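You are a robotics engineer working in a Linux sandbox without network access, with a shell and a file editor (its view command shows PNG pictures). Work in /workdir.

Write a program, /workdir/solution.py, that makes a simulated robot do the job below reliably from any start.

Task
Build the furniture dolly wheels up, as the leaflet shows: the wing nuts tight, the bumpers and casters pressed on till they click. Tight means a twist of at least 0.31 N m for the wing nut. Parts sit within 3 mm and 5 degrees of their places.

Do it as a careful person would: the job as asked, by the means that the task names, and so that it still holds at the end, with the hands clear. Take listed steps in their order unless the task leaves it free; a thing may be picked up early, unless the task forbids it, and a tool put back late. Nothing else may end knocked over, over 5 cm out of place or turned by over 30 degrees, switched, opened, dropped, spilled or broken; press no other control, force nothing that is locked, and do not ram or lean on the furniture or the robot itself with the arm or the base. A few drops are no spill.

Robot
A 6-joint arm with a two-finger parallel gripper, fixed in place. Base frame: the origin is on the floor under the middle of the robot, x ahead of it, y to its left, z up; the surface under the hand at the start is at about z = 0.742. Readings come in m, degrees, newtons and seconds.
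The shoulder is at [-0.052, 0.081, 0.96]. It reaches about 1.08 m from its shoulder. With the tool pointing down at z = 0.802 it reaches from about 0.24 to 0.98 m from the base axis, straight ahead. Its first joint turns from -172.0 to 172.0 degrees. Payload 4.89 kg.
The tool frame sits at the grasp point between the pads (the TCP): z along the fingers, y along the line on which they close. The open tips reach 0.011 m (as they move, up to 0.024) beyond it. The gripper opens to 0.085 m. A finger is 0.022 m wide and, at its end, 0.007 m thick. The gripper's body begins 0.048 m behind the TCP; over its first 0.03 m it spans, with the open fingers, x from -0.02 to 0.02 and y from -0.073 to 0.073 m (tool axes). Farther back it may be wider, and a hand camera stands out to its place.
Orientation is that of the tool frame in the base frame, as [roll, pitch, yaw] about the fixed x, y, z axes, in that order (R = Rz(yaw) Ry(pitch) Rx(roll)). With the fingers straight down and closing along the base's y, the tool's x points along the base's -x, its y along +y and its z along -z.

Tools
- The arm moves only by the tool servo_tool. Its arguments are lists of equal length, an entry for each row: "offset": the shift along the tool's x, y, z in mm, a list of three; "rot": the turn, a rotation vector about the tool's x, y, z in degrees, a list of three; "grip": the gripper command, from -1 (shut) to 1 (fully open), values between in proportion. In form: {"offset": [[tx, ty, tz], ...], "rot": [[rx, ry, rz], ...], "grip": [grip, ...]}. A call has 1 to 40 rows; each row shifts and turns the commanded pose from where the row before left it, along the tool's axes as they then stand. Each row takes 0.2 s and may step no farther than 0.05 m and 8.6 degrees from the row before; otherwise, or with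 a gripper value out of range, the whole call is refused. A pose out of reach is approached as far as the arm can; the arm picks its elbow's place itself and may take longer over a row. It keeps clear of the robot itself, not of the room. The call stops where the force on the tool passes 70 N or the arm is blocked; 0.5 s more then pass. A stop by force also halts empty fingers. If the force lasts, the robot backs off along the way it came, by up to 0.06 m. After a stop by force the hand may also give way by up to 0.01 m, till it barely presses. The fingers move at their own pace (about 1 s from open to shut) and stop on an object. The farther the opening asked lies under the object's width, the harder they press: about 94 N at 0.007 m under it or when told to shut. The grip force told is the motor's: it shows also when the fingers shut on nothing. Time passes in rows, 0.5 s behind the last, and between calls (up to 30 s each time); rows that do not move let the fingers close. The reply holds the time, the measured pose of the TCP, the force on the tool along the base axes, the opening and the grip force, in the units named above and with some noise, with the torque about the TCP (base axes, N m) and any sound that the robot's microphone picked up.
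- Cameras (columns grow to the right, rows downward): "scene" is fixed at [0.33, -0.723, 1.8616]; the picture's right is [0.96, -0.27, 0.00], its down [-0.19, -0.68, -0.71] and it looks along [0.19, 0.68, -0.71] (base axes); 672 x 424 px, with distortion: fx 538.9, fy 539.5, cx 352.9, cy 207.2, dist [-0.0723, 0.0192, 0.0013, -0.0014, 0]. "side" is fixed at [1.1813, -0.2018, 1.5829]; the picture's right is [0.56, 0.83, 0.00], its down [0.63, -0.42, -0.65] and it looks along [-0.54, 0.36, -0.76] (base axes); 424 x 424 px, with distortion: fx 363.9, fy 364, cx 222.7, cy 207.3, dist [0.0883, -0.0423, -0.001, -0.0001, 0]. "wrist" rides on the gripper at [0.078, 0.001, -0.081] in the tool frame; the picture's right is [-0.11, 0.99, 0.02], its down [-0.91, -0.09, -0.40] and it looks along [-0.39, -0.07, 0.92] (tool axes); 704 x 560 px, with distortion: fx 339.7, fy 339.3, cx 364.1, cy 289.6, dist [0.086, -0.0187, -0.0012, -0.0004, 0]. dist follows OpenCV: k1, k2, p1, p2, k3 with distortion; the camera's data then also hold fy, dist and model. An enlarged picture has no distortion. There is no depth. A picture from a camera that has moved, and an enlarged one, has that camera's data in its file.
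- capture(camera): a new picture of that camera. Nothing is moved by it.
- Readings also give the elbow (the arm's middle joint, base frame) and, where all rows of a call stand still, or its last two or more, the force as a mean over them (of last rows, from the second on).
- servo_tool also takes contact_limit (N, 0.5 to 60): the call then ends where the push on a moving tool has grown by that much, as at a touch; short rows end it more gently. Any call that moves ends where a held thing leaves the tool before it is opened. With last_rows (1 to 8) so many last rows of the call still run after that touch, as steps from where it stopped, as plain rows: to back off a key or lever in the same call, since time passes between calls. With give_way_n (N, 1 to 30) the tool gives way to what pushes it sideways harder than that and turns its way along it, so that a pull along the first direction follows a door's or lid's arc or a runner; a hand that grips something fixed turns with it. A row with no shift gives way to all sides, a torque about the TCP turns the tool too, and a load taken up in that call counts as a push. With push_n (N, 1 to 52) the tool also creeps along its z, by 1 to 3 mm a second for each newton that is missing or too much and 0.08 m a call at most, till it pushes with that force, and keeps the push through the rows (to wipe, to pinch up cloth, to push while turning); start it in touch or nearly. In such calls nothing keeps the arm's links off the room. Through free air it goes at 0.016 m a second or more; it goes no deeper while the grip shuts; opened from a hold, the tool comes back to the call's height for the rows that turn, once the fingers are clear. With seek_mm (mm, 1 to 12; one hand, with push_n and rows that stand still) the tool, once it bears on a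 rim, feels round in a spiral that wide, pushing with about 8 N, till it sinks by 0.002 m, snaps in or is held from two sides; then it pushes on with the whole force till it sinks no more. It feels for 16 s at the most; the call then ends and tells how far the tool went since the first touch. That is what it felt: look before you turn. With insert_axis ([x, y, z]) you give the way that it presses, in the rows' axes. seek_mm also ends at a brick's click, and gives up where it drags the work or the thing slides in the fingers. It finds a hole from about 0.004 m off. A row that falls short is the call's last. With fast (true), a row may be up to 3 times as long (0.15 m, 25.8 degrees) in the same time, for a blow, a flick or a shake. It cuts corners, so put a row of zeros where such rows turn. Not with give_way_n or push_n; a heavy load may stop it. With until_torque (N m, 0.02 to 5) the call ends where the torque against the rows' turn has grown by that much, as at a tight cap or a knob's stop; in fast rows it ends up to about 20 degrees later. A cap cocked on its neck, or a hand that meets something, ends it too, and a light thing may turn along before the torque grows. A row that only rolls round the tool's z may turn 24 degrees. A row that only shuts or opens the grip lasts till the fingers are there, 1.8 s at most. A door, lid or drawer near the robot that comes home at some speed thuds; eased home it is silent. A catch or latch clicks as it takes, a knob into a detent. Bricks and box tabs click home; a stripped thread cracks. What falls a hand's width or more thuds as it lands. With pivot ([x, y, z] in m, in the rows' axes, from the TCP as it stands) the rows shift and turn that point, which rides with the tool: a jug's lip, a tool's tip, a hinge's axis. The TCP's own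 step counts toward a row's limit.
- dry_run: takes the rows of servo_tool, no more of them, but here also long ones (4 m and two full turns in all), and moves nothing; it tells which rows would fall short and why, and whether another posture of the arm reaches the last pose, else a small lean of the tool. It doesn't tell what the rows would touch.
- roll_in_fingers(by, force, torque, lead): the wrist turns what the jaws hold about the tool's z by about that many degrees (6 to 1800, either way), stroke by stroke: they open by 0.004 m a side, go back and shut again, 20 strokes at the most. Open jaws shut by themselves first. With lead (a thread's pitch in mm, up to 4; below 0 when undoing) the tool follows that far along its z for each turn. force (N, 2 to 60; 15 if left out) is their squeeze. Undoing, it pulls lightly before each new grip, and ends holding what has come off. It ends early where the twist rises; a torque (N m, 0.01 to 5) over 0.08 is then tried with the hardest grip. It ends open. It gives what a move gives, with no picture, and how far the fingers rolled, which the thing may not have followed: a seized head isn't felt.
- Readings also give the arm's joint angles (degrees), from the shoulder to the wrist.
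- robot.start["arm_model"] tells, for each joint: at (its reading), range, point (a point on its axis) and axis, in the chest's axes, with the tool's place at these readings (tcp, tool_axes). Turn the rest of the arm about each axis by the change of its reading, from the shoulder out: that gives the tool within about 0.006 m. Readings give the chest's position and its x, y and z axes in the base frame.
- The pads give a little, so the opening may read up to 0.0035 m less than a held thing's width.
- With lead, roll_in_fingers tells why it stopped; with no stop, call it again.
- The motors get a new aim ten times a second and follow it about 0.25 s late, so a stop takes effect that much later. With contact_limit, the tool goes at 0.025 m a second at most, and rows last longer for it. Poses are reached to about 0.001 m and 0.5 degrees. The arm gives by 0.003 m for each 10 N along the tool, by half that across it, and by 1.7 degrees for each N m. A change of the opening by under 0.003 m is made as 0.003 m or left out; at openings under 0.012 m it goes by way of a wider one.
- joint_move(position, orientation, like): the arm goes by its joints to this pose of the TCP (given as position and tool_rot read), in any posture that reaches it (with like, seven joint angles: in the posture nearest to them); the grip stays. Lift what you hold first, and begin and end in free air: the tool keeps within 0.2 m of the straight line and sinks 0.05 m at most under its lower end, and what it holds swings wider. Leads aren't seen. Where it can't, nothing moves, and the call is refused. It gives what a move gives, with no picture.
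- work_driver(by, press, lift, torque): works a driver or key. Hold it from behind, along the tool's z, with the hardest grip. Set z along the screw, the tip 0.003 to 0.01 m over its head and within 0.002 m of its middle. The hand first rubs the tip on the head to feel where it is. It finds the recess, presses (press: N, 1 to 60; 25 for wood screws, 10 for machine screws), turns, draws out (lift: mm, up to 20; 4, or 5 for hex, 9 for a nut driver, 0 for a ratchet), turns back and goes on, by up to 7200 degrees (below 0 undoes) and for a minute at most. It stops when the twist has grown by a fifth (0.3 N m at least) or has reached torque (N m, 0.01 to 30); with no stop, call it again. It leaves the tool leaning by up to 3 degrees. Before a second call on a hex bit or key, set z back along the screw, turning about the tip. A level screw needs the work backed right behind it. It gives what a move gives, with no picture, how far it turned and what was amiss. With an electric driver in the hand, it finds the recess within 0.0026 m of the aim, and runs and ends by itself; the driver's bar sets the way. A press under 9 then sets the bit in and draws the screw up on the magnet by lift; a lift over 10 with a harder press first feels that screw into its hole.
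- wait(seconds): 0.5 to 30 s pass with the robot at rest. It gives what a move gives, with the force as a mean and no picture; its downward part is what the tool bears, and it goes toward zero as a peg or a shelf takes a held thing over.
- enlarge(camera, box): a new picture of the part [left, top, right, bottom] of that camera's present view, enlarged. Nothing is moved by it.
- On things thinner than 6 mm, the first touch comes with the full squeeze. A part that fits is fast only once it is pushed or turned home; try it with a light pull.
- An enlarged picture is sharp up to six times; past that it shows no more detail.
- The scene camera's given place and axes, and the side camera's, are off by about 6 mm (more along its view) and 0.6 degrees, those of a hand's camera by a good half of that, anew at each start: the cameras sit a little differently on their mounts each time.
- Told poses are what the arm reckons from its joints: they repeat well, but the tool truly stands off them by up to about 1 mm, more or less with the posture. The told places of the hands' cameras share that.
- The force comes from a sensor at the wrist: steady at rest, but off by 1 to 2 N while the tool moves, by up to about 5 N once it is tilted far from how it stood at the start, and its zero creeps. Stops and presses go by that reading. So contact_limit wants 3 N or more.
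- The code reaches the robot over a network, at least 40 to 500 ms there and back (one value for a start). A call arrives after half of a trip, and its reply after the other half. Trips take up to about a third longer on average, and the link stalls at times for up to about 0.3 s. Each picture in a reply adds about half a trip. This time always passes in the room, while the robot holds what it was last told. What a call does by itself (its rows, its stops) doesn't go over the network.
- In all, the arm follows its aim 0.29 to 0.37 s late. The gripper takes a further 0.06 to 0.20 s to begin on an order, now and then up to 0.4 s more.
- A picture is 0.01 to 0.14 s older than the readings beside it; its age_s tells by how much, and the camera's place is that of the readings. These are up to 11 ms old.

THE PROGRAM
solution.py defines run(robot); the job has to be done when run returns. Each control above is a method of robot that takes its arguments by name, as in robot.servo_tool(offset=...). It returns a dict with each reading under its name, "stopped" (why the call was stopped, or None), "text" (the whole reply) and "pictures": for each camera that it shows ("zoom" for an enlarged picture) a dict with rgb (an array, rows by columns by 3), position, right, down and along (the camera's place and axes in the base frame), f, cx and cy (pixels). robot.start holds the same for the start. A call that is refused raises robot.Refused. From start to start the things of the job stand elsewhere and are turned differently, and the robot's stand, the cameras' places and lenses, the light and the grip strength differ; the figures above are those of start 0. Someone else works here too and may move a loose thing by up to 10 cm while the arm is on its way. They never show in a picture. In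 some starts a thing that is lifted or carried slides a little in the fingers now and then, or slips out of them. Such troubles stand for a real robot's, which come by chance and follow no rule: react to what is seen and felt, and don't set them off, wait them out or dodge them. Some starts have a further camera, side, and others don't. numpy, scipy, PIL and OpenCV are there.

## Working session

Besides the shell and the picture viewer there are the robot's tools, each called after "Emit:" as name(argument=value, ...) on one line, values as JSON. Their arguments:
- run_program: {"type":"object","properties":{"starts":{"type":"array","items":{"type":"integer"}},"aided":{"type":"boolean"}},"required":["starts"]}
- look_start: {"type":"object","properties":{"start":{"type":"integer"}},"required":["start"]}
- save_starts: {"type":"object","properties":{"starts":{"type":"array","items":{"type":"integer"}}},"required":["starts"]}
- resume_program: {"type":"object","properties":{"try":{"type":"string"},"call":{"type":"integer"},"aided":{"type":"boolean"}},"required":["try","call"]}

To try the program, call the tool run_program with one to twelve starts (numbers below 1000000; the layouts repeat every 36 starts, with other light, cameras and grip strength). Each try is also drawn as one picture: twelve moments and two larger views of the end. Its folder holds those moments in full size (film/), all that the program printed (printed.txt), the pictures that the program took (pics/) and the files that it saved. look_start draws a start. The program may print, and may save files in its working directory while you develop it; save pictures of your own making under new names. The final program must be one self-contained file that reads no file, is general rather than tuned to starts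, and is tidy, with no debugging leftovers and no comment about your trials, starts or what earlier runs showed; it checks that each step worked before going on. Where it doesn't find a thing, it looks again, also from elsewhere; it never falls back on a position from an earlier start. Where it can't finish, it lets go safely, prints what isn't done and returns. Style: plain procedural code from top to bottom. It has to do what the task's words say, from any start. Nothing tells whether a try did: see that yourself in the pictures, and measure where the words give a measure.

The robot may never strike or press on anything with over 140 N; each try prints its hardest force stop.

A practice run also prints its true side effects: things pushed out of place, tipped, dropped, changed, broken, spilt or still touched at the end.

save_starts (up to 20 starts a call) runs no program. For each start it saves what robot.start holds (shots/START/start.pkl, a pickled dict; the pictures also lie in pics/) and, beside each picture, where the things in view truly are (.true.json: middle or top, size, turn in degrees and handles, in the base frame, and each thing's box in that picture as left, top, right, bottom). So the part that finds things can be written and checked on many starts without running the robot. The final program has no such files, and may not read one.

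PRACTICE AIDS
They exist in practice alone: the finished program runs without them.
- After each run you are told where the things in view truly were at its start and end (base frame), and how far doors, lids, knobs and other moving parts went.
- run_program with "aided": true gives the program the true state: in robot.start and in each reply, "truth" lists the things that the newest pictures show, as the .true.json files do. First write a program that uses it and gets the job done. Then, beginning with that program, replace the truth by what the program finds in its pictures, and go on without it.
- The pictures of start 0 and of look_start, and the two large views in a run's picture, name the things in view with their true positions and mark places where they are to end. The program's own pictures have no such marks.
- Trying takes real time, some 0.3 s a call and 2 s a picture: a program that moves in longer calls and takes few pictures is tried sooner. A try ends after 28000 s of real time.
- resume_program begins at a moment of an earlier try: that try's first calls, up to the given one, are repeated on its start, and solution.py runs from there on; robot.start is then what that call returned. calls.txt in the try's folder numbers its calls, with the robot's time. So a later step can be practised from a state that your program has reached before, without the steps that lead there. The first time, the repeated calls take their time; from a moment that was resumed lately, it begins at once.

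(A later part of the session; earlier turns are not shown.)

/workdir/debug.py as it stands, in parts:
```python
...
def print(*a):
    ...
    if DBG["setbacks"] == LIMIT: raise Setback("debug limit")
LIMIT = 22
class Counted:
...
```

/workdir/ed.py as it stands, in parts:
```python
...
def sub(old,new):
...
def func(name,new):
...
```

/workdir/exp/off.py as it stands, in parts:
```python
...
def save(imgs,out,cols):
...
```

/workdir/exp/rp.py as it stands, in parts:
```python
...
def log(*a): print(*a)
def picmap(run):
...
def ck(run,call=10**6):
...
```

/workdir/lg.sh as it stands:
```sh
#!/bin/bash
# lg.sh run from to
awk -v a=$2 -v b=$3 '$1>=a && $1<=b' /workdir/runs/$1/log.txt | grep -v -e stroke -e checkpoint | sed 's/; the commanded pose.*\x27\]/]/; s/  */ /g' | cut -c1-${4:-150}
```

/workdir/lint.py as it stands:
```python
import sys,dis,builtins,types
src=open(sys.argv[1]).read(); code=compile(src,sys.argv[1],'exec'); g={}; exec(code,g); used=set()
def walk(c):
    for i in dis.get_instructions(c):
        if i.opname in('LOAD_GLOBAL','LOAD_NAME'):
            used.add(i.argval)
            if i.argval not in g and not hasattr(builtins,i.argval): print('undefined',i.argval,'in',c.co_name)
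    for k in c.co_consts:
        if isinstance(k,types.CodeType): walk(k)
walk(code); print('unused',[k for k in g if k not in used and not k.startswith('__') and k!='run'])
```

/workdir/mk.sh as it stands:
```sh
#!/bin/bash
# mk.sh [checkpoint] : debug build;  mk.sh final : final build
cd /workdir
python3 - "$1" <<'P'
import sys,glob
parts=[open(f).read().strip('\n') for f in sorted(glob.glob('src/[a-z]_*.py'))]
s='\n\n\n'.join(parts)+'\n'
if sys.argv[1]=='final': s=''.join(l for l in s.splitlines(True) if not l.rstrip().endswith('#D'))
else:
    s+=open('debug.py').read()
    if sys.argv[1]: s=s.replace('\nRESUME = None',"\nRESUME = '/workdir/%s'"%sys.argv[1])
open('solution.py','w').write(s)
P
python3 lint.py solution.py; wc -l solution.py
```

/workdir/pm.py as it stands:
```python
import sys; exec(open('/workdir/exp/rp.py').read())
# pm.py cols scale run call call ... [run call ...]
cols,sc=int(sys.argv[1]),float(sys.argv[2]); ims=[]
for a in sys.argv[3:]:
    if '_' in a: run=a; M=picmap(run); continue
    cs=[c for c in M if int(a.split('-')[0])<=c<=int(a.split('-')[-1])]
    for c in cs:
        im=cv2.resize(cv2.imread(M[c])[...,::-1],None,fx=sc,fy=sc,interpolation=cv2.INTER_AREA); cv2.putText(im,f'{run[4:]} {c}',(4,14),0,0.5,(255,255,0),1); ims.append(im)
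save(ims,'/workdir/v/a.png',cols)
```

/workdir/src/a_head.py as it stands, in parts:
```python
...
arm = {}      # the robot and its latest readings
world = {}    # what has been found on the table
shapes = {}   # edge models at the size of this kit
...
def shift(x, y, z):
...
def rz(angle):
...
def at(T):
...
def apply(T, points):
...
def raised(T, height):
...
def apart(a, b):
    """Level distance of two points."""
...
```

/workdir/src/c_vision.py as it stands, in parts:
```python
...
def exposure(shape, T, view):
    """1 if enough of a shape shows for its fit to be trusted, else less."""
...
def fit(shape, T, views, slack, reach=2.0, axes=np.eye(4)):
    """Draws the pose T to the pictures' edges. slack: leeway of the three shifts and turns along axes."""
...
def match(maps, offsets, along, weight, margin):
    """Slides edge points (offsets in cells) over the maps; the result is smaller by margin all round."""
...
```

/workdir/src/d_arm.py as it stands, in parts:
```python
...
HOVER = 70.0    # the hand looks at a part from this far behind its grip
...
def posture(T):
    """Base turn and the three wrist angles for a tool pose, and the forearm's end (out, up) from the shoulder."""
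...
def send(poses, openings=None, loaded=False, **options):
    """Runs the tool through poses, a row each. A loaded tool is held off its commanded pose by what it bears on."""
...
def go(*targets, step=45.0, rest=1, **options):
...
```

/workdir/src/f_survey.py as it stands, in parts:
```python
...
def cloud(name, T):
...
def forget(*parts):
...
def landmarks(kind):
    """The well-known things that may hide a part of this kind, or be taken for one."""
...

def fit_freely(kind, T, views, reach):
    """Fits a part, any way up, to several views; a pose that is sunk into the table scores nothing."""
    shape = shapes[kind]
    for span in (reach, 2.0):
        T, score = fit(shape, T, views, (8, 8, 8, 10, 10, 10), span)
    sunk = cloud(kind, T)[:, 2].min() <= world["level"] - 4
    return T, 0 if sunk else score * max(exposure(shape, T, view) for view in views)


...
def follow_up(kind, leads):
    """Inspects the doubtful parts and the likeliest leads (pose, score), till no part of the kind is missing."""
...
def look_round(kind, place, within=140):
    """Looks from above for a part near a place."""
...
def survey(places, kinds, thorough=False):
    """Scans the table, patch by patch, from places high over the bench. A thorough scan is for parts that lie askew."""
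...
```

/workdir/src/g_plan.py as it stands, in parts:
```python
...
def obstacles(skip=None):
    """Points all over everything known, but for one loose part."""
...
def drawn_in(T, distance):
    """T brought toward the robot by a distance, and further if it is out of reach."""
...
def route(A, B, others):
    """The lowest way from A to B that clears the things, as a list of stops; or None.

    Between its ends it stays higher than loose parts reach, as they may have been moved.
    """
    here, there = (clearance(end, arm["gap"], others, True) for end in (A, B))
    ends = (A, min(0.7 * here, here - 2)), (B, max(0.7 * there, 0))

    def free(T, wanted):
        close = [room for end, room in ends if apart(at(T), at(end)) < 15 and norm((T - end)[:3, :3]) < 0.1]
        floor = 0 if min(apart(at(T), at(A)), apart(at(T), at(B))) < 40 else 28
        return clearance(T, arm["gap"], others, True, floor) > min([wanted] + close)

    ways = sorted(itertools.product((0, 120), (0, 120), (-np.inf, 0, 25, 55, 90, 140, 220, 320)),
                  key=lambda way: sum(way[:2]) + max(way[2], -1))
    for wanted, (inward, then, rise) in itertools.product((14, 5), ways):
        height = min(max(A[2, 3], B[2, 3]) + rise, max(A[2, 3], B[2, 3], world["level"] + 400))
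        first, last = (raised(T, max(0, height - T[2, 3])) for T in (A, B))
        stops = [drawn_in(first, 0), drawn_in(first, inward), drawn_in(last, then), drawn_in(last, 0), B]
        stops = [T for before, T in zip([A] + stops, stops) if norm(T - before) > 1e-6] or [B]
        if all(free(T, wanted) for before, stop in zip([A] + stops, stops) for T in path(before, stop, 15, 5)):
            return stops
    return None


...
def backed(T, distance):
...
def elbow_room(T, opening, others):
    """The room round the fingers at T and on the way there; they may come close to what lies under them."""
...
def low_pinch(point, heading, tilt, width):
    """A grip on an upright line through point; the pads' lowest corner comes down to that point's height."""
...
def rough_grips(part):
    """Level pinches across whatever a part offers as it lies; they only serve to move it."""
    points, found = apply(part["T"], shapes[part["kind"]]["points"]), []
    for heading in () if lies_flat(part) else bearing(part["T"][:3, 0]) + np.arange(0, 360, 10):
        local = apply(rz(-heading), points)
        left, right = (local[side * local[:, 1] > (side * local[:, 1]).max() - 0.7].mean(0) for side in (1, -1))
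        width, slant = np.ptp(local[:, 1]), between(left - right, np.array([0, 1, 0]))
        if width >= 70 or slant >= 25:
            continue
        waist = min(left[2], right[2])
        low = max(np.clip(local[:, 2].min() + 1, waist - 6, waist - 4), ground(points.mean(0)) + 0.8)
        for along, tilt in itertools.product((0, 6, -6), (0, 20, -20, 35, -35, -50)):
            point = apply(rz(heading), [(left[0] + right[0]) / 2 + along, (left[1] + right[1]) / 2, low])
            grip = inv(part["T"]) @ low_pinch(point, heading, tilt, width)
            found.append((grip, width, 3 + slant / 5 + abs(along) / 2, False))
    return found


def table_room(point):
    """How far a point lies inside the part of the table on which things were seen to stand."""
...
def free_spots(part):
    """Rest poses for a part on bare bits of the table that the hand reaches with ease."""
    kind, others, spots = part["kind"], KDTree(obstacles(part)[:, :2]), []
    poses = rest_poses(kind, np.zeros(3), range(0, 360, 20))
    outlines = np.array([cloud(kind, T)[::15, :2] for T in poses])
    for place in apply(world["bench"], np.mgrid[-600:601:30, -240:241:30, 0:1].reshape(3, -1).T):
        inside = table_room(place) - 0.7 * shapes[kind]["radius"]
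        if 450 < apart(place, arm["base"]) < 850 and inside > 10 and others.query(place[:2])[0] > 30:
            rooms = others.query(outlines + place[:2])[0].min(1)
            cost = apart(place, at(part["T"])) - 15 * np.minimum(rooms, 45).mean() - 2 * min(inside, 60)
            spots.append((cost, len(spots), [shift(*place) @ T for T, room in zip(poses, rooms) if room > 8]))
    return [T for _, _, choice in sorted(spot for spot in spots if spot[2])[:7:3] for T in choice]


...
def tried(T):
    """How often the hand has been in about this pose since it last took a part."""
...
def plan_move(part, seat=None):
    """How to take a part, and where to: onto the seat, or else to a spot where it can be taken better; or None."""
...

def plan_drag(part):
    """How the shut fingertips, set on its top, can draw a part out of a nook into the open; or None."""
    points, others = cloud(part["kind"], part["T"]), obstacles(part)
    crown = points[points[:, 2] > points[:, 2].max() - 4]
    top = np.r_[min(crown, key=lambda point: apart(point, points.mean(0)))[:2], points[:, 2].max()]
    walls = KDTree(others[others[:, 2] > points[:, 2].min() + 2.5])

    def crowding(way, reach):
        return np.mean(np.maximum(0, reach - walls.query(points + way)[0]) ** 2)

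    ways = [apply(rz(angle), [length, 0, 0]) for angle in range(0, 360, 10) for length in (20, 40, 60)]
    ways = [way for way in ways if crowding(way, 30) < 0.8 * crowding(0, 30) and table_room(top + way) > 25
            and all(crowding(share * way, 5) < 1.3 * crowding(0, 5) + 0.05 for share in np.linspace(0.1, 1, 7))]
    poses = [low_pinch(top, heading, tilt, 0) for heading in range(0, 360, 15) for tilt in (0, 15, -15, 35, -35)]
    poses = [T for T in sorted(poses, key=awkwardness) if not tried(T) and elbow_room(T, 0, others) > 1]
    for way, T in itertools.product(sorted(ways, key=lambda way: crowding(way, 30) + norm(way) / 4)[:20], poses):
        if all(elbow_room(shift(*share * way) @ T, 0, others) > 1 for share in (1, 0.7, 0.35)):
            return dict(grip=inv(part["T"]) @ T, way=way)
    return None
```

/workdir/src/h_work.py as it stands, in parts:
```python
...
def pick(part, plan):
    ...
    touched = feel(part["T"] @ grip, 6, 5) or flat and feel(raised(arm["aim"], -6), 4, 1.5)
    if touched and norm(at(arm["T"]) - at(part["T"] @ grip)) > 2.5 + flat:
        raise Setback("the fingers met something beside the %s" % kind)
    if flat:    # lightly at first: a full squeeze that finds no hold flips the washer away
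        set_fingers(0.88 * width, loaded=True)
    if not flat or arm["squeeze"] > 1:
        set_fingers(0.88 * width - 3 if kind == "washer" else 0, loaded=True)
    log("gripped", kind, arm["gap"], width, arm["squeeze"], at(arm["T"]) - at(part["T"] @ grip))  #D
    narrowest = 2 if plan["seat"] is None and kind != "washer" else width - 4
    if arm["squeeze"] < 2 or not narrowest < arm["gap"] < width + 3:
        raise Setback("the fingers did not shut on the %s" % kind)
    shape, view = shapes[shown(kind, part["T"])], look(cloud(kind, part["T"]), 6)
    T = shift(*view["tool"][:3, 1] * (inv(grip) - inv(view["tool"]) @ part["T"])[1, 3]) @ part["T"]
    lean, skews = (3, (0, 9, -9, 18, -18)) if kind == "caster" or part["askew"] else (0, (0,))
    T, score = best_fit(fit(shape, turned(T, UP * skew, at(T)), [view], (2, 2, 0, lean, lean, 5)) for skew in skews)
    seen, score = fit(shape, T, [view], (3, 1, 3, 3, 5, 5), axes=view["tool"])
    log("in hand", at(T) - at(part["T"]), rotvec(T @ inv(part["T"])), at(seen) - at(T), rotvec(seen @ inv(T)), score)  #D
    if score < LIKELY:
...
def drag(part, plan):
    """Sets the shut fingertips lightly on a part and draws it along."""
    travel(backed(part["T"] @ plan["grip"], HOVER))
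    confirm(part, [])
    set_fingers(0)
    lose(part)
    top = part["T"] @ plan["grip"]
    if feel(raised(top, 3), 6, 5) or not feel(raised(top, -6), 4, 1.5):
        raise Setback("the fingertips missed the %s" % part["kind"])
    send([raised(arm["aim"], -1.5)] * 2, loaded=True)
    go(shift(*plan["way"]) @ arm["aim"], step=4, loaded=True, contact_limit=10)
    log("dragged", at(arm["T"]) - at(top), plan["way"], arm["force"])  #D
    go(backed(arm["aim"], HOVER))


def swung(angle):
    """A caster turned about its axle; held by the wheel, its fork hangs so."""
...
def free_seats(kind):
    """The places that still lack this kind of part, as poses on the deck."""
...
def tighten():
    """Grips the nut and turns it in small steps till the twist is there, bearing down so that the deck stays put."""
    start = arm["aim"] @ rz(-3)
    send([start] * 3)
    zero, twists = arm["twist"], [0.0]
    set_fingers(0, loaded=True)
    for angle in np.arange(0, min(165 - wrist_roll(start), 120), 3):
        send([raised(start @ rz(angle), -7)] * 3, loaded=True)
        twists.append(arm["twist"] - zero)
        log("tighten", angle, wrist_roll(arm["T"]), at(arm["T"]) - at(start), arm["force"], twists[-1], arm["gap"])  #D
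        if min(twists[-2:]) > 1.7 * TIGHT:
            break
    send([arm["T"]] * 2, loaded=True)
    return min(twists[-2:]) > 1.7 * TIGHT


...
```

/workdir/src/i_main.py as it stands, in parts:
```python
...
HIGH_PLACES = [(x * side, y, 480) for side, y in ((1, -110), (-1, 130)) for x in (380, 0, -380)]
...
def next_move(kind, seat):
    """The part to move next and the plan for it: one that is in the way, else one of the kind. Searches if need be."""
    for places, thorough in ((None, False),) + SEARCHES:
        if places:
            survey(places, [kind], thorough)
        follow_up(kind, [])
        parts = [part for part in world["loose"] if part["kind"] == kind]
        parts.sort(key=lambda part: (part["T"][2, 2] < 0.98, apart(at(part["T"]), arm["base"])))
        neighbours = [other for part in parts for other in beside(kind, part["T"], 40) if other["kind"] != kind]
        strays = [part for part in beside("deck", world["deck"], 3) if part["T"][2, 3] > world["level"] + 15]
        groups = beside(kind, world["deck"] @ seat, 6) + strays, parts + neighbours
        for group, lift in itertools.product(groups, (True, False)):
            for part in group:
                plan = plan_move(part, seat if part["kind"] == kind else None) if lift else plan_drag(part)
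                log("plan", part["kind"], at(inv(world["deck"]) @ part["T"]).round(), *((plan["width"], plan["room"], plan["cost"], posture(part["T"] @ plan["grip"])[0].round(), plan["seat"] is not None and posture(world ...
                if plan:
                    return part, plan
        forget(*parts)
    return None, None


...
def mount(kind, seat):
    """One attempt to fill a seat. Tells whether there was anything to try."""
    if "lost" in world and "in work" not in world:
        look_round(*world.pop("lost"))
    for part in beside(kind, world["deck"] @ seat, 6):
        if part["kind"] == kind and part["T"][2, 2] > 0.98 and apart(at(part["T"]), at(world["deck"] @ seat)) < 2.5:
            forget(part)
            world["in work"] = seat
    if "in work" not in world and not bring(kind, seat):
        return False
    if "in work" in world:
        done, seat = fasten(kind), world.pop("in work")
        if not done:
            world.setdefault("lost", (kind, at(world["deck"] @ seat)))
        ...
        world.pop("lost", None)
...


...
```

```bash
cd /workdir && cp -r src src_055 && cat > /tmp/e.py <<'E'
from ed import *
func("fit_freely", '''def could_lie(kind, T):
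    """Whether a part in this pose neither floats nor is sunk into the table or a thing on it."""
    points = cloud(kind, T)[::5]
    gaps = heights = points[:, 2] - world["level"]
    for name, P in [(name, world[name]) for name in ("deck", "rack") if name in world] + landmarks("batten"):
        local = apply(inv(P), points)
        for faces in shapes[name]["planes"]:
            gaps = np.minimum(gaps, (local @ faces[:, :3].T - faces[:, 3]).max(1))
    return heights.min() > -4 and gaps.min() < 30 and np.mean(gaps < -3) < 0.09


def fit_freely(kind, T, views, reach):
    """Fits a part, any way up, to several views; a pose in which it could not lie scores nothing."""
    shape = shapes[kind]
    for span in (reach, 2.0):
        T, score = fit(shape, T, views, (8, 8, 8, 10, 10, 10), span)
    return T, score * max(exposure(shape, T, view) for view in views) if could_lie(kind, T) else 0
''')
sub('''        if places:
            survey(places, [kind], thorough)
        follow_up(kind, [])''','''        if places and not thorough:
            forget(*[part for part in world["loose"] if part["kind"] == kind])
        if places:
            survey(places, [kind], thorough)
        follow_up(kind, [])''')
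sub('''                    return part, plan
        forget(*parts)
''','''                    return part, plan
''')
sub('''    if "lost" in world and "in work" not in world:
        look_round(''','''    if "lost" in world and "in work" not in world:
        if len(world["tried"]) % 4 == 3:    # what eludes the hand again and again may not be the missing part
            survey(HIGH_PLACES, [world["lost"][0]])
        look_round(''')
sub('''    start = arm["aim"] @ rz(-3)
    send([start] * 3)
''','''    start = arm["aim"] @ rz(-3)
    send([start] * 3, loaded=True)
''')
sub("2 * min(inside, 60)","2 * min(inside, 110)")
func("plan_drag", '''def plan_drag(part):
    """How the shut fingertips, set on its top, can draw a part out of a nook or from far off into the open; or None."""
    points, others = cloud(part["kind"], part["T"]), obstacles(part)
    crown = points[points[:, 2] > points[:, 2].max() - 4]
    top = np.r_[min(crown, key=lambda point: apart(point, points.mean(0)))[:2], points[:, 2].max()]
    walls = KDTree(others[others[:, 2] > points[:, 2].min() + 2.5])

    def crowding(way, reach):
        return np.mean(np.maximum(0, reach - walls.query(points + way, distance_upper_bound=reach)[0]) ** 2)

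    def trouble(way):
        """How hemmed in the part would be, and how far beyond an easy reach."""
        return np.array([crowding(way, 30), max(0, apart(top + way, arm["base"]) - 890)])

    ways = [apply(rz(angle), [length, 0, 0]) for angle in range(0, 360, 10) for length in (20, 40, 60, 120)]
    ways = [way for way in ways if any(trouble(way) < 0.8 * trouble(0)) and table_room(top + way) > 25
            and all(crowding(share * way, 5) < 1.3 * crowding(0, 5) + 0.05 for share in np.linspace(0.1, 1, 10))]
    ways.sort(key=lambda way: sum(trouble(way)) + norm(way) / 4)
    tilts = (0, 15, -15, 35, -35, 44, 52)
    poses = [low_pinch(top, heading, tilt, 0) for heading in range(0, 360, 15) for tilt in tilts]
    poses = [T for T in sorted(poses, key=awkwardness) if not tried(T) and elbow_room(T, 0, others) > 1]
    for way, T in itertools.product(ways[:20], poses):
        if all(elbow_room(shift(*share * way) @ T, 0, others) > 1 for share in (1, 0.75, 0.5, 0.25)):
            return dict(grip=inv(part["T"]) @ T, way=way)
    return None
''')
sub('''    go(backed(arm["aim"], HOVER))


def swung''','''    world["lost"] = part["kind"], at(arm["T"] @ inv(plan["grip"]))
    go(backed(arm["aim"], HOVER))


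def swung''')
sub('''    Between its ends it stays higher than loose parts reach, as they may have been moved.
''','''    Between its ends it stays higher than loose parts reach, as they may have been moved.
    A load is kept over the table wherever that can be done.
''')
sub('''    ways = sorted(itertools.product((0, 120), (0, 120), (-np.inf, 0, 25, 55, 90, 140, 220, 320)),
                  key=lambda way: sum(way[:2]) + max(way[2], -1))
    for wanted, (inward, then, rise) in itertools.product((14, 5), ways):
''','''    def rank(way):
        wanted, inward, then, rise = way
        beyond = arm["held"] and (inward and at_edge[0] or then and at_edge[1])
        return bool(beyond), -wanted, inward + then + max(rise, -1)

    at_edge = arm["held"] and [table_room(at(drawn_in(end, 120))) < 0 for end in (A, B)]
    ways = itertools.product((14, 5), (0, 120), (0, 120), (-np.inf, 0, 25, 55, 90, 140, 220, 320))
    for wanted, inward, then, rise in sorted(ways, key=rank):
''')
E
PYTHONPATH=. python3 /tmp/e.py && ./mk.sh && cat > exp/t33.py <<'E'
exec(open('/workdir/exp/rp.py').read())
np.set_printoptions(precision=1,suppress=True)
ck('056_start33',351)
for part in list(world['loose']):
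    if apart(at(part['T']),arm['base'])<980: continue
    t=time.time(); p=plan_drag(part); print(part['kind'],apart(at(part['T']),arm['base']),p and (p['way'],posture(part['T']@p['grip'])),time.time()-t)
    if p and part['kind']=='batten':
        part['T']=shift(*p['way'])@part['T']; q=plan_move(part,free_seats('batten')[0]); print(q and (q['cost'],q['seat'] is not None))
    t=time.time(); print(could_lie(part['kind'],raised(part['T'],40)),time.time()-t)
E
python3 exp/t33.py
```

```text
unused []
2091 solution.py
nut 984.3544367328813 (array([-40.,   0.,   0.]), (array([ 3.8, 34.9, -2.2,  3.1]), array([762.3, -32.1]))) 0.30423521995544434
True 0.0008633136749267578
nut 1033.639905563787 (array([-77.1,  91.9,   0. ]), (array([ 8.5, 34.7, -4.9,  7. ]), array([808.4, -31.8]))) 0.23581814765930176
True 0.0008285045623779297
batten 1023.9652650136937 (array([-77.1, -91.9,   0. ]), (array([59.5, 35. ,  0.3, -0.4]), array([787.5, -27.9]))) 1.262986183166504
(np.float64(0.5892088104073293), True)
True 0.0033495426177978516
caster 1046.892701486612 (array([-112.8,   41. ,    0. ]), (array([15.2, 35. , -0.1,  0.1]), array([808.4, -21. ]))) 0.5343272686004639
True 0.001791238784790039
```

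```bash
cd /workdir && cat > /tmp/e.py <<'E'
from ed import *
sub('''        if len(world["tried"]) % 4 == 3:    # what eludes the hand again and again may not be the missing part
            survey(HIGH_PLACES, [world["lost"][0]])
        look_round(*world.pop("lost"))''','''        sought, place = world.pop("lost")
        if len(world["tried"]) % 4 == 3:    # what eludes the hand again and again may not be the missing part
            survey(HIGH_PLACES, [sought])
        look_round(sought, place)''')
E
PYTHONPATH=. python3 /tmp/e.py && sed -i 's/^LIMIT = 22/LIMIT = 14/' debug.py && ./mk.sh runs/056_start33/ck351.pkl
```

```text
unused []
2092 solution.py
```

Emit:
resume_program(try="056_start33", call=351)

```text
start 33: the program ran to its end; ended at 1379 s after 587 calls; force stops 0; side effects: none; picture: runs/057_start33/film.png
truly, at the start (base frame, m): caster batten middle [0.367, 0.679, 0.751], turned 43.0 degrees; caster batten middle [0.458, 0.942, 0.751], turned 145.0 degrees; washer middle [0.735, 0.121, 0.76], turned 122.0 degrees; washer middle [0.801, 0.181, 0.76], turned -60.0 degrees; washer middle [0.863, 0.241, 0.76], turned 137.0 degrees; washer middle [0.924, 0.301, 0.76], turned -45.0 degrees; corner bumper middle [0.272, 0.744, 0.746], turned 148.0 degrees; wing nut middle [1.027, 0.182, 0.749], turned 22.0 degrees; caster middle [0.565, 0.244, 0.754], turned -4.0 degrees; corner bumper middle [0.385, 0.82, 0.746], turned 85.0 degrees; wing nut middle [1.062, 0.25, 0.749], turned -110.0 degrees; caster middle [0.744, 0.238, 0.778], turned -46.0 degrees; corner bumper middle [0.174, 0.806, 0.746], turned -160.0 degrees; wing nut middle [0.826, 0.002, 0.749], turned -48.0 degrees; caster middle [1.021, 0.412, 0.754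], turned 6.0 degrees; corner bumper middle [0.289, 0.96, 0.746], turned 145.0 degrees
truly, at the end (base frame, m): caster batten middle [0.636, 0.533, 0.771], turned -46.0 degrees; caster batten middle [0.538, 0.44, 0.771], turned -46.0 degrees; washer middle [0.599, 0.571, 0.784], turned 160.0 degrees; washer middle [0.503, 0.478, 0.784], turned -23.0 degrees; washer middle [0.671, 0.496, 0.784], turned 154.0 degrees; washer middle [0.575, 0.403, 0.784], turned -42.0 degrees; corner bumper middle [0.806, 0.433, 0.765], turned 112.0 degrees; wing nut middle [0.672, 0.496, 0.797], turned -98.0 degrees; caster middle [0.565, 0.244, 0.754], turned -4.0 degrees; corner bumper middle [0.542, 0.708, 0.765], turned 69.0 degrees; wing nut middle [1.133, 0.261, 0.745], turned 62.0 degrees; caster middle [0.744, 0.238, 0.778], turned -46.0 degrees; corner bumper middle [0.633, 0.266, 0.765], turned 80.0 degrees; wing nut middle [0.599, 0.571, 0.797], turned -101.0 degrees; caster middle [1.021, 0.412, 0.754], turned 6.0 degrees; corner bumper middle [0.368, 0.541, 0.765], turned 120.0 degrees
936 1 No nut is found that the hand can take.
938 1 Not done: 1 x nut, 4 x caster.
```

```bash
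cd /workdir; ./lg.sh 057_start33 351 372 170; grep -n "plan nut" runs/057_start33/log.txt | cut -c1-150; N=$(grep "##" runs/057_start33/log.txt | head -1 | cut -d' ' -f1); ./lg.sh 057_start33 $((N-12)) $((N+14)) 190
```

```text
351 367s plan batten [-418. 224. 0.] None True
351 367s plan batten [-418. 224. 0.] [-77.1 -91.9 0. ] False
353 372s confirm batten [-0.3 -0.5 0. ] [ 0. 0. -0.] 0.97
358 389s dragged [-77.8 -90.8 -2.2] [-77.1 -91.9 0. ] [ 4.3 -0.7 2.9]
363 394s found batten [-407. 116.1 0. ] 1.0 0.99
363 394s plan batten [-407. 116. 0.] 43.23 11.34 1.76 [ 58. 2. 12. -82.] [ 35. 2. -12. 81.]
366 399s confirm batten [-0.8 0.4 0. ] [ 0. 0. -0.] 0.96
368 400s confirm batten [ 0.3 -0.1 0. ] [0. 0. 0.] 0.99
370 406s gripped batten 43.2 43.23 37.6 [-0.7 -0.1 -0.6]
371 406s in hand [ 0.1 -0.8 -0. ] [0. 0. 0.] [ 0.3 -0.2 0.1] [ 0.2 0. -0. ] 1.0
69:471 538s plan nut [ 515. -164.   -0.] 20.54 7.46 0.11 [-10.   0.   0.  37.] [37.  0.  0.  3.]
100:531 672s plan nut [ 96. 183.  -0.] 20.54 7.46 0.2 [28.  0.  0. 49.] [35.  0.  0.  1.]
132:593 805s plan nut [524. 108.  -0.] 20.54 7.18 14.43 [  1.  23.   9. -20.] False
140:610 833s plan nut [-270.  -30.   -0.] 20.54 7.46 0.0 [54. -0.  0. -6.] [29.  0.  0. -5.]
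172:672 966s plan nut [500. 179.  -0.] 43.52 17.04 21.75 [ 8. 35. -4.  6.] False
186:698 1011s plan nut [533. 234.  14.] None True
187:698 1011s plan nut [533. 234.  14.] None False
191:792 1113s plan nut [533. 233.  14.] None True
192:792 1113s plan nut [533. 233.  14.] None False
196:936 1362s plan nut [533. 234.  14.] None True
197:936 1362s plan nut [533. 234.  14.] None False
671 966s check deck [0.1 0.4 1.2] [-0. 0. 0.] 0.99
672 966s on seat nut [ 0.3 -0.3 1.8] [-0.4 0.4 48.3] 0.91
672 966s plan nut [500. 179. -0.] 43.52 17.04 21.75 [ 8. 35. -4. 6.] False
675 971s confirm nut [-0.2 -0.5 0. ] [ 0. -0. 0.] 0.94
677 972s confirm nut [ 0.6 -0.3 0. ] [ 0. -0. 0.3] 0.97
679 977s gripped nut 4.3 43.52 34.1 [-0.3 -0.3 -0.4]
680 977s in hand [0.7 0.6 0. ] [ 0. -0. -0.6] [-0.5 -0. 0.5] [-0.2 3.6 0.2] 0.34
681 978s aside [ 510.4 -119.5 2. ] [0. 0. 1.] [-6.5 34.8 -1.9 2.2]
682 980s ! ['stopped in row 4: the held thing left the tool] [1002.4 194.2 829.7] [ 2.3 1. -2. ]
682 980s ## Trying again: the nut slipped out of the fingers.
686 985s lead nut 0.46
692 995s inspect nut [428.1 146.5 19.4] 0.18 False [[-0.65, -0.76, -0.0, 981.81], [0.76, -0.65, -0.0, 275.77], [-0.0, -0.0, 1.0, 746.04]]
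692 995s lead nut 0.45
```

```bash
cd /workdir && cat > exp/gr.py <<'E'
import glob,re
for f in sorted(glob.glob('/workdir/runs/0[3-5]*_start*/log.txt')):
    run=f.split('/')[3]; L=open(f).read().split('\n')
    if int(run[:3])<39: continue
    for i,l in enumerate(L):
        m=re.match(r'(\d+) \S+ gripped (\w+) (\S+) (\S+)',l)
        if not m: continue
        kind,gap,w=m.group(2),float(m.group(3)),float(m.group(4))
        pl=[x for x in L[:i] if ' plan ' in x][-1]
        if kind=='nut' and w>25 or (abs(gap-w)>4 and kind!='washer' and run!='056_start33'):
            print(run,m.group(1),kind,gap,w,re.sub(' +',' ',pl.split(']',1)[1]),'|',L[i+1].split()[-1],[x.split('##')[1][14:50] for x in L[i:i+6] if '##' in x])
E
python3 exp/gr.py; python3 - <<'E'
exec(open('/workdir/exp/rp.py').read())
M=picmap('057_start33'); print(sorted(M)[:3],sorted(M)[-3:])
E
head -2 runs/057_start33/calls.txt; python3 pm.py 4 0.42 057_start33 675-680 695-696
```

```text
039_start1 786 nut 42.3 42.68  42.68 15.45 14.24 [ -4. 11. 4. -21.] False | 0.99 []
039_start18 748 nut 22.5 39.49  39.49 6.34 25.54 [-24. 25. 25. -42.] False | 0.52 [' the nut slipped out of the fingers.']
039_start18 769 nut 39.6 39.35  39.35 6.33 26.32 [-31. 3. 50. 94.] False | 0.95 []
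039_start4 953 nut 33.6 38.72  38.72 2.91 32.8 [ 4. 10. -18. 60.] False | 0.89 []
043_start37 652 nut 42.5 42.69  42.69 8.98 14.24 [ -4. 11. 4. -21.] False | 0.99 []
043_start38 634 nut 45.1 45.38  45.38 15.95 15.41 [ 9. 23. 5. -12.] False | 0.99 []
043_start39 715 nut 44.5 44.46  44.46 9.23 14.01 [ 14. 7. 6. -29.] False | 0.92 []
043_start45 668 nut 42.8 42.78  42.78 16.12 25.69 [ 9. 48. 17. 165.] False | 0.96 []
044_start49 427 nut 43.5 43.59  43.59 7.08 16.78 [-25. -0. -0. -66.] False | 0.98 []
052_start109 651 nut 42.4 42.65  42.65 15.44 14.24 [ -4. 11. 4. -21.] False | 0.98 []
052_start122 214 caster 49.3 66.27  66.27 6.26 24.13 [14. 1. 20. 94.] False | 0.53 []
052_start122 458 batten 0.0 43.03  43.03 26.76 97.46 [ 38. -3. 11. -110.] False | batten. [' the fingers did not shut on the bat']
052_start145 661 nut 42.4 42.68  42.68 8.83 14.24 [ -4. 11. 4. -21.] False | 0.98 []
052_start157 445 nut 43.5 43.9  43.9 7.59 13.48 [-25. -0. 0. -76.] False | 0.97 []
052_start162 665 nut 14.3 37.61  37.61 6.24 26.86 [-12. -35. 1. 1.] False | 0.6 []
057_start33 679 nut 4.3 43.52  43.52 17.04 21.75 [ 8. 35. -4. 6.] False | 0.34 [' the nut slipped out of the fingers.']
[351, 353, 362] [930, 933, 936]
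1 4.2 s servo_tool
2 4.3 s enlarge
```

View /workdir/v/a.png

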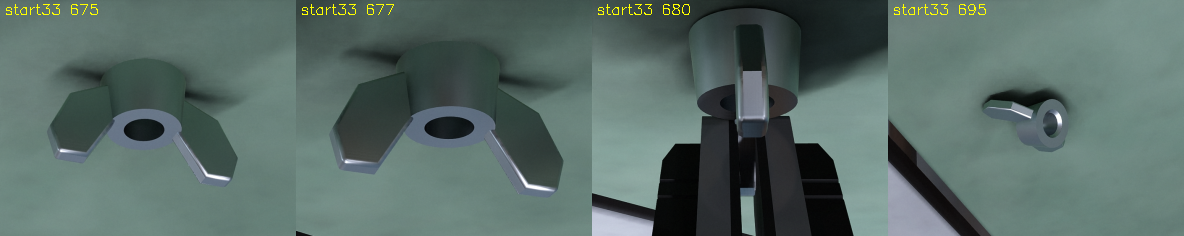

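```bash
cd /workdir && cat > /tmp/e.py <<'E'
from ed import *
sub('''    narrowest = 2 if plan["seat"] is None and kind != "washer" else width - 4
    if arm["squeeze"] < 2 or not narrowest < arm["gap"] < width + 3:''','''    any_hold = plan["seat"] is None and kind != "washer" and len(world["tried"]) > 3    # where all else has failed
    if arm["squeeze"] < 2 or not (2 if any_hold else width - 4) < arm["gap"] < width + 3:''')
sub("3 + slant / 5 + abs(along) / 2","3 + slant / 3 + abs(along) / 2")
E
PYTHONPATH=. python3 /tmp/e.py && ./mk.sh runs/057_start33/ck672.pkl
```

```text
unused []
2092 solution.py
```

Emit:
resume_program(try="057_start33", call=672)

```text
start 33: the program ran to its end; ended at 1444 s after 269 calls; force stops 0; side effects: none; picture: runs/058_start33/film.png
truly, at the start (base frame, m): caster batten middle [0.367, 0.679, 0.751], turned 43.0 degrees; caster batten middle [0.458, 0.942, 0.751], turned 145.0 degrees; washer middle [0.735, 0.121, 0.76], turned 122.0 degrees; washer middle [0.801, 0.181, 0.76], turned -60.0 degrees; washer middle [0.863, 0.241, 0.76], turned 137.0 degrees; washer middle [0.924, 0.301, 0.76], turned -45.0 degrees; corner bumper middle [0.272, 0.744, 0.746], turned 148.0 degrees; wing nut middle [1.027, 0.182, 0.749], turned 22.0 degrees; caster middle [0.565, 0.244, 0.754], turned -4.0 degrees; corner bumper middle [0.385, 0.82, 0.746], turned 85.0 degrees; wing nut middle [1.062, 0.25, 0.749], turned -110.0 degrees; caster middle [0.744, 0.238, 0.778], turned -46.0 degrees; corner bumper middle [0.174, 0.806, 0.746], turned -160.0 degrees; wing nut middle [0.826, 0.002, 0.749], turned -48.0 degrees; caster middle [1.021, 0.412, 0.754], turned 6.0 degrees; corner bumper middle [0.289,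 0.96, 0.746], turned 145.0 degrees
truly, at the end (base frame, m): caster batten middle [0.636, 0.533, 0.771], turned -46.0 degrees; caster batten middle [0.538, 0.441, 0.771], turned -46.0 degrees; washer middle [0.6, 0.572, 0.784], turned 159.0 degrees; washer middle [0.503, 0.478, 0.784], turned -23.0 degrees; washer middle [0.671, 0.496, 0.784], turned 155.0 degrees; washer middle [0.574, 0.403, 0.784], turned -41.0 degrees; corner bumper middle [0.806, 0.433, 0.765], turned 112.0 degrees; wing nut middle [0.694, 0.528, 0.772], turned -157.0 degrees; caster middle [0.637, 0.338, 0.8], turned -46.0 degrees; corner bumper middle [0.542, 0.708, 0.765], turned 69.0 degrees; wing nut middle [0.575, 0.403, 0.797], turned -114.0 degrees; caster middle [0.734, 0.43, 0.8], turned -47.0 degrees; corner bumper middle [0.633, 0.267, 0.765], turned 80.0 degrees; wing nut middle [0.6, 0.571, 0.797], turned -102.0 degrees; caster middle [0.445, 0.538, 0.8], turned -46.0 degrees; corner bumper middle [0.369, 0.541, 0.765], turned 120.0 degrees
941 1 The dolly is built.
```

```bash
cd /workdir; grep -E " plan |##|gripped|dragged" runs/058_start33/log.txt | sed 's/  */ /g' | cut -c1-150
```

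```text
672 966s plan nut [500. 179. -0.] 43.52 17.04 23.91 [ 8. 35. -4. 6.] False
675 973s ## Trying again: the nut is not where it was seen.
680 979s plan nut [500. 179. -0.] 20.52 5.04 25.75 [ -2. 36. 37. 140.] False
687 993s gripped nut 18.4 20.52 37.7 [0.1 0.3 0.3]
698 1016s plan nut [-270. -29. -0.] 20.54 7.46 0.62 [ 54. 0. -0. -86.] [26. 0. 0. 2.]
705 1027s gripped nut 19.3 20.54 37.8 [-0.1 0. 0.1]
760 1152s plan caster [283. -60. 26.] 30.26 25.76 0.27 [ 9. -0. 0. 54.] [23. 0. 0. 69.]
767 1164s gripped caster 30.4 30.26 37.9 [0.4 0.3 0. ]
785 1188s plan caster [ 147. -176. 18.] 54.04 13.23 1.18 [ 8. -2. 2. -88.] [ 63. -90. -70. -10.]
792 1200s gripped caster 53.3 54.04 36.9 [ 0.5 -0.2 -0.5]
808 1224s plan caster [-139. -67. 49.] 30.26 28.45 0.04 [43. -0. 0. -2.] [19. 0. 0. 65.]
815 1234s gripped caster 30.4 30.26 37.4 [-0.3 -0. -0.2]
833 1260s plan caster [504. 19. 18.] 54.04 13.17 0.95 [ -3. -1. 3. -69.] [ 64. -90. -71. -10.]
840 1272s gripped caster 53.3 54.04 37.1 [ 0.9 0.1 -0.7]
856 1299s plan caster [-139. -67. 49.] 30.26 28.51 0.05 [43. -0. 0. -3.] [43. 0. 0. 89.]
863 1309s gripped caster 30.4 30.26 37.4 [0.2 0.3 0.4]
881 1335s plan caster [340. 267. 18.] 10.81 4.68 21.45 [ 17. 41. 3. -81.] False
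888 1347s gripped caster 10.4 10.81 37.9 [-0. 0.2 -0.1]
898 1365s plan caster [-375. 66. 18.] 54.04 13.31 0.87 [ 56. -1. 3. -64.] [ 63. -90. -70. -10.]
905 1376s gripped caster 53.6 54.04 37.0 [-0.2 0.6 -0.2]
941 1444s ## The dolly is built.
```

```bash
cd /workdir; ls runs/058_start33/film; ls runs/058_start33/pics | head -8; python3 pm.py 3 0.6 057_start33 671 058_start33 694-696 709-711
```

```text
00_368s.png
01_414s.png
02_486s.png
03_540s.png
04_600s.png
05_708s.png
06_787s.png
07_919s.png
08_1020s.png
09_1133s.png
10_1326s.png
11_1444s.png
1006_zoom.json
1006_zoom.png
1007_zoom.json
1007_zoom.png
733_zoom.json
733_zoom.png
736_zoom.json
736_zoom.png
```

View /workdir/v/a.png

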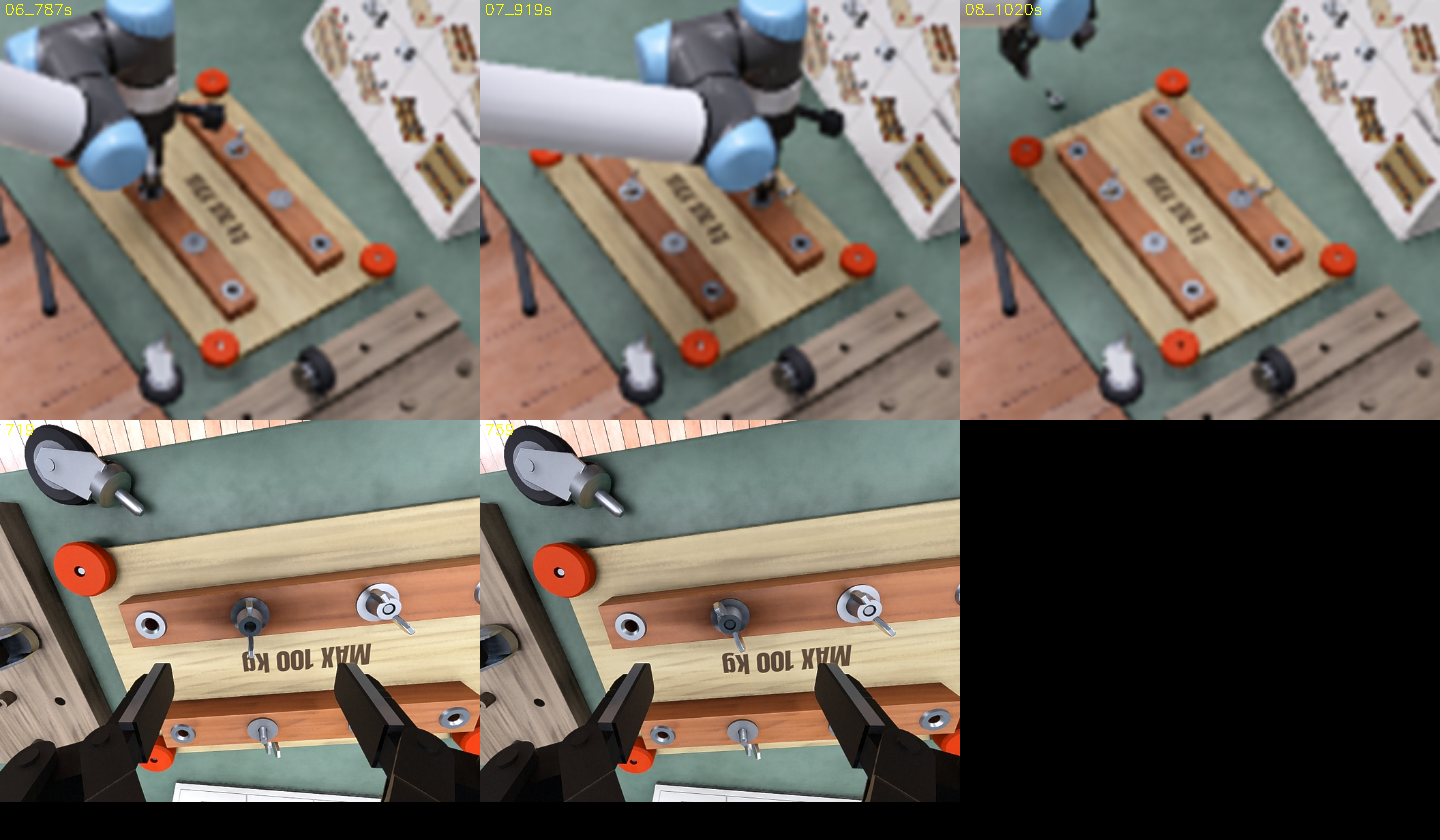

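```bash
cd /workdir && python3 - <<'E'
exec(open('/workdir/exp/rp.py').read())
ims=[]
for f in ('06_787s','07_919s','08_1020s'):
    im=cv2.imread(f'runs/058_start33/film/{f}.png')[...,::-1]; h,w=im.shape[:2]
    c=cv2.resize(im[int(.28*h):int(.68*h),int(.39*w):int(.68*w)],(480,420),interpolation=cv2.INTER_CUBIC); cv2.putText(c,f,(4,14),0,0.5,(255,255,0),1); ims.append(c)
M=picmap('058_start33')
for c in [c for c in sorted(M) if c>711][:1]+[c for c in sorted(M) if c>750][:1]:
    im=cv2.resize(cv2.imread(M[c])[...,::-1],(480,382)); cv2.putText(im,str(c),(4,14),0,0.5,(255,255,0),1); ims.append(im)
save(ims,'v/a.png',3)
E
awk '$1>=606 && $1<=674' runs/057_start33/calls.txt | awk '{printf "%s:%s ", $1,$2}' | fold -w 220; echo; awk '$1>=606 && $1<=674' runs/058_start33/calls.txt | awk '{printf "%s:%s ", $1,$2}' | fold -w 220
```

```text
606:829.7 607:831.4 608:833.1 609:833.2 610:833.5 611:835.3 612:837.0 613:837.1 614:838.4 615:838.5 616:840.9 617:842.5 618:842.6 619:844.0 620:847.6 621:847.7 622:847.9 623:848.3 624:849.9 625:851.8 626:857.7 627:859.4 
628:860.8 629:866.5 630:868.2 631:868.4 632:868.7 633:870.0 634:871.5 635:874.4 636:876.0 637:877.3 638:882.0 639:884.5 640:889.1 641:891.6 642:896.1 643:898.6 644:903.4 645:905.9 646:910.4 647:912.9 648:917.7 649:920.2 
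650:924.7 651:927.2 652:932.0 653:934.5 654:939.0 655:941.5 656:946.3 657:948.4 658:949.8 659:951.1 660:952.4 661:953.7 662:955.1 663:956.4 664:957.7 665:959.0 666:960.2 667:961.7 668:963.0 669:964.4 670:965.7 671:965.8 
672:966.1 673:969.5 674:970.9 
606:831.5 607:833.2 608:834.9 609:835.0 610:835.3 611:837.1 612:838.8 613:838.9 614:840.2 615:840.3 616:842.7 617:844.5 618:844.6 619:846.0 620:849.6 621:849.7 622:849.9 623:850.3 624:851.9 625:853.6 626:859.8 627:861.1 
628:862.4 629:868.2 630:869.9 631:870.0 632:870.4 633:871.6 634:873.1 635:876.1 636:877.6 637:878.9 638:883.6 639:886.2 640:890.7 641:893.2 642:897.7 643:900.2 644:905.0 645:907.5 646:912.0 647:914.5 648:919.3 649:921.8 
650:926.1 651:928.6 652:933.4 653:935.9 654:940.4 655:942.9 656:947.5 657:950.0 658:951.3 659:952.9 660:954.2 661:955.5 662:956.8 663:958.2 664:959.5 665:960.8 666:962.0 667:963.9 668:965.2 669:966.6 670:967.9 671:968.0 
672:968.3 673:971.8 674:973.4 
```

View /workdir/v/a.png

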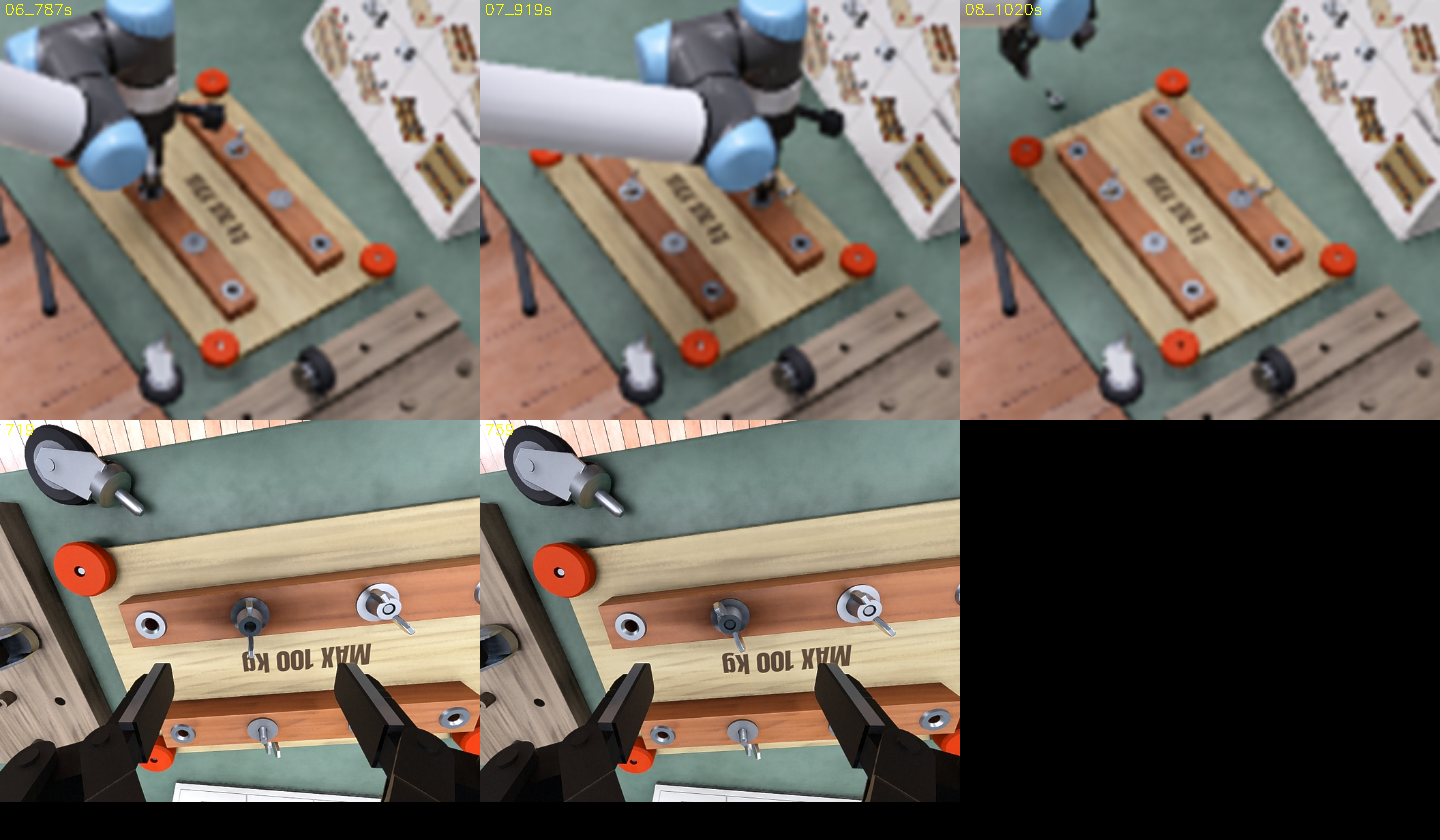

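```bash
cd /workdir && ./lg.sh 058_start33 672 688 170; ./mk.sh
```

```text
672 966s plan nut [500. 179. -0.] 43.52 17.04 23.91 [ 8. 35. -4. 6.] False
675 973s confirm nut [0. 0. 0.] [ 0. 0. -0.] 0.0
675 973s ## Trying again: the nut is not where it was seen.
680 979s found nut [500.4 178.9 -0. ] 1.0 0.95
680 979s plan nut [500. 179. -0.] 20.52 5.04 25.75 [ -2. 36. 37. 140.] False
683 987s confirm nut [-0.2 -0.1 0. ] [ 0. -0. 0.1] 0.95
685 988s confirm nut [-0.3 -0.3 0. ] [ 0. -0. -0.1] 0.96
687 993s gripped nut 18.4 20.52 37.7 [0.1 0.3 0.3]
688 993s in hand [0.2 0.1 0. ] [-0. -0. -1.2] [-0.2 -0.4 1.1] [-1. 0.1 -0.3] 0.95
unused []
2092 solution.py
```

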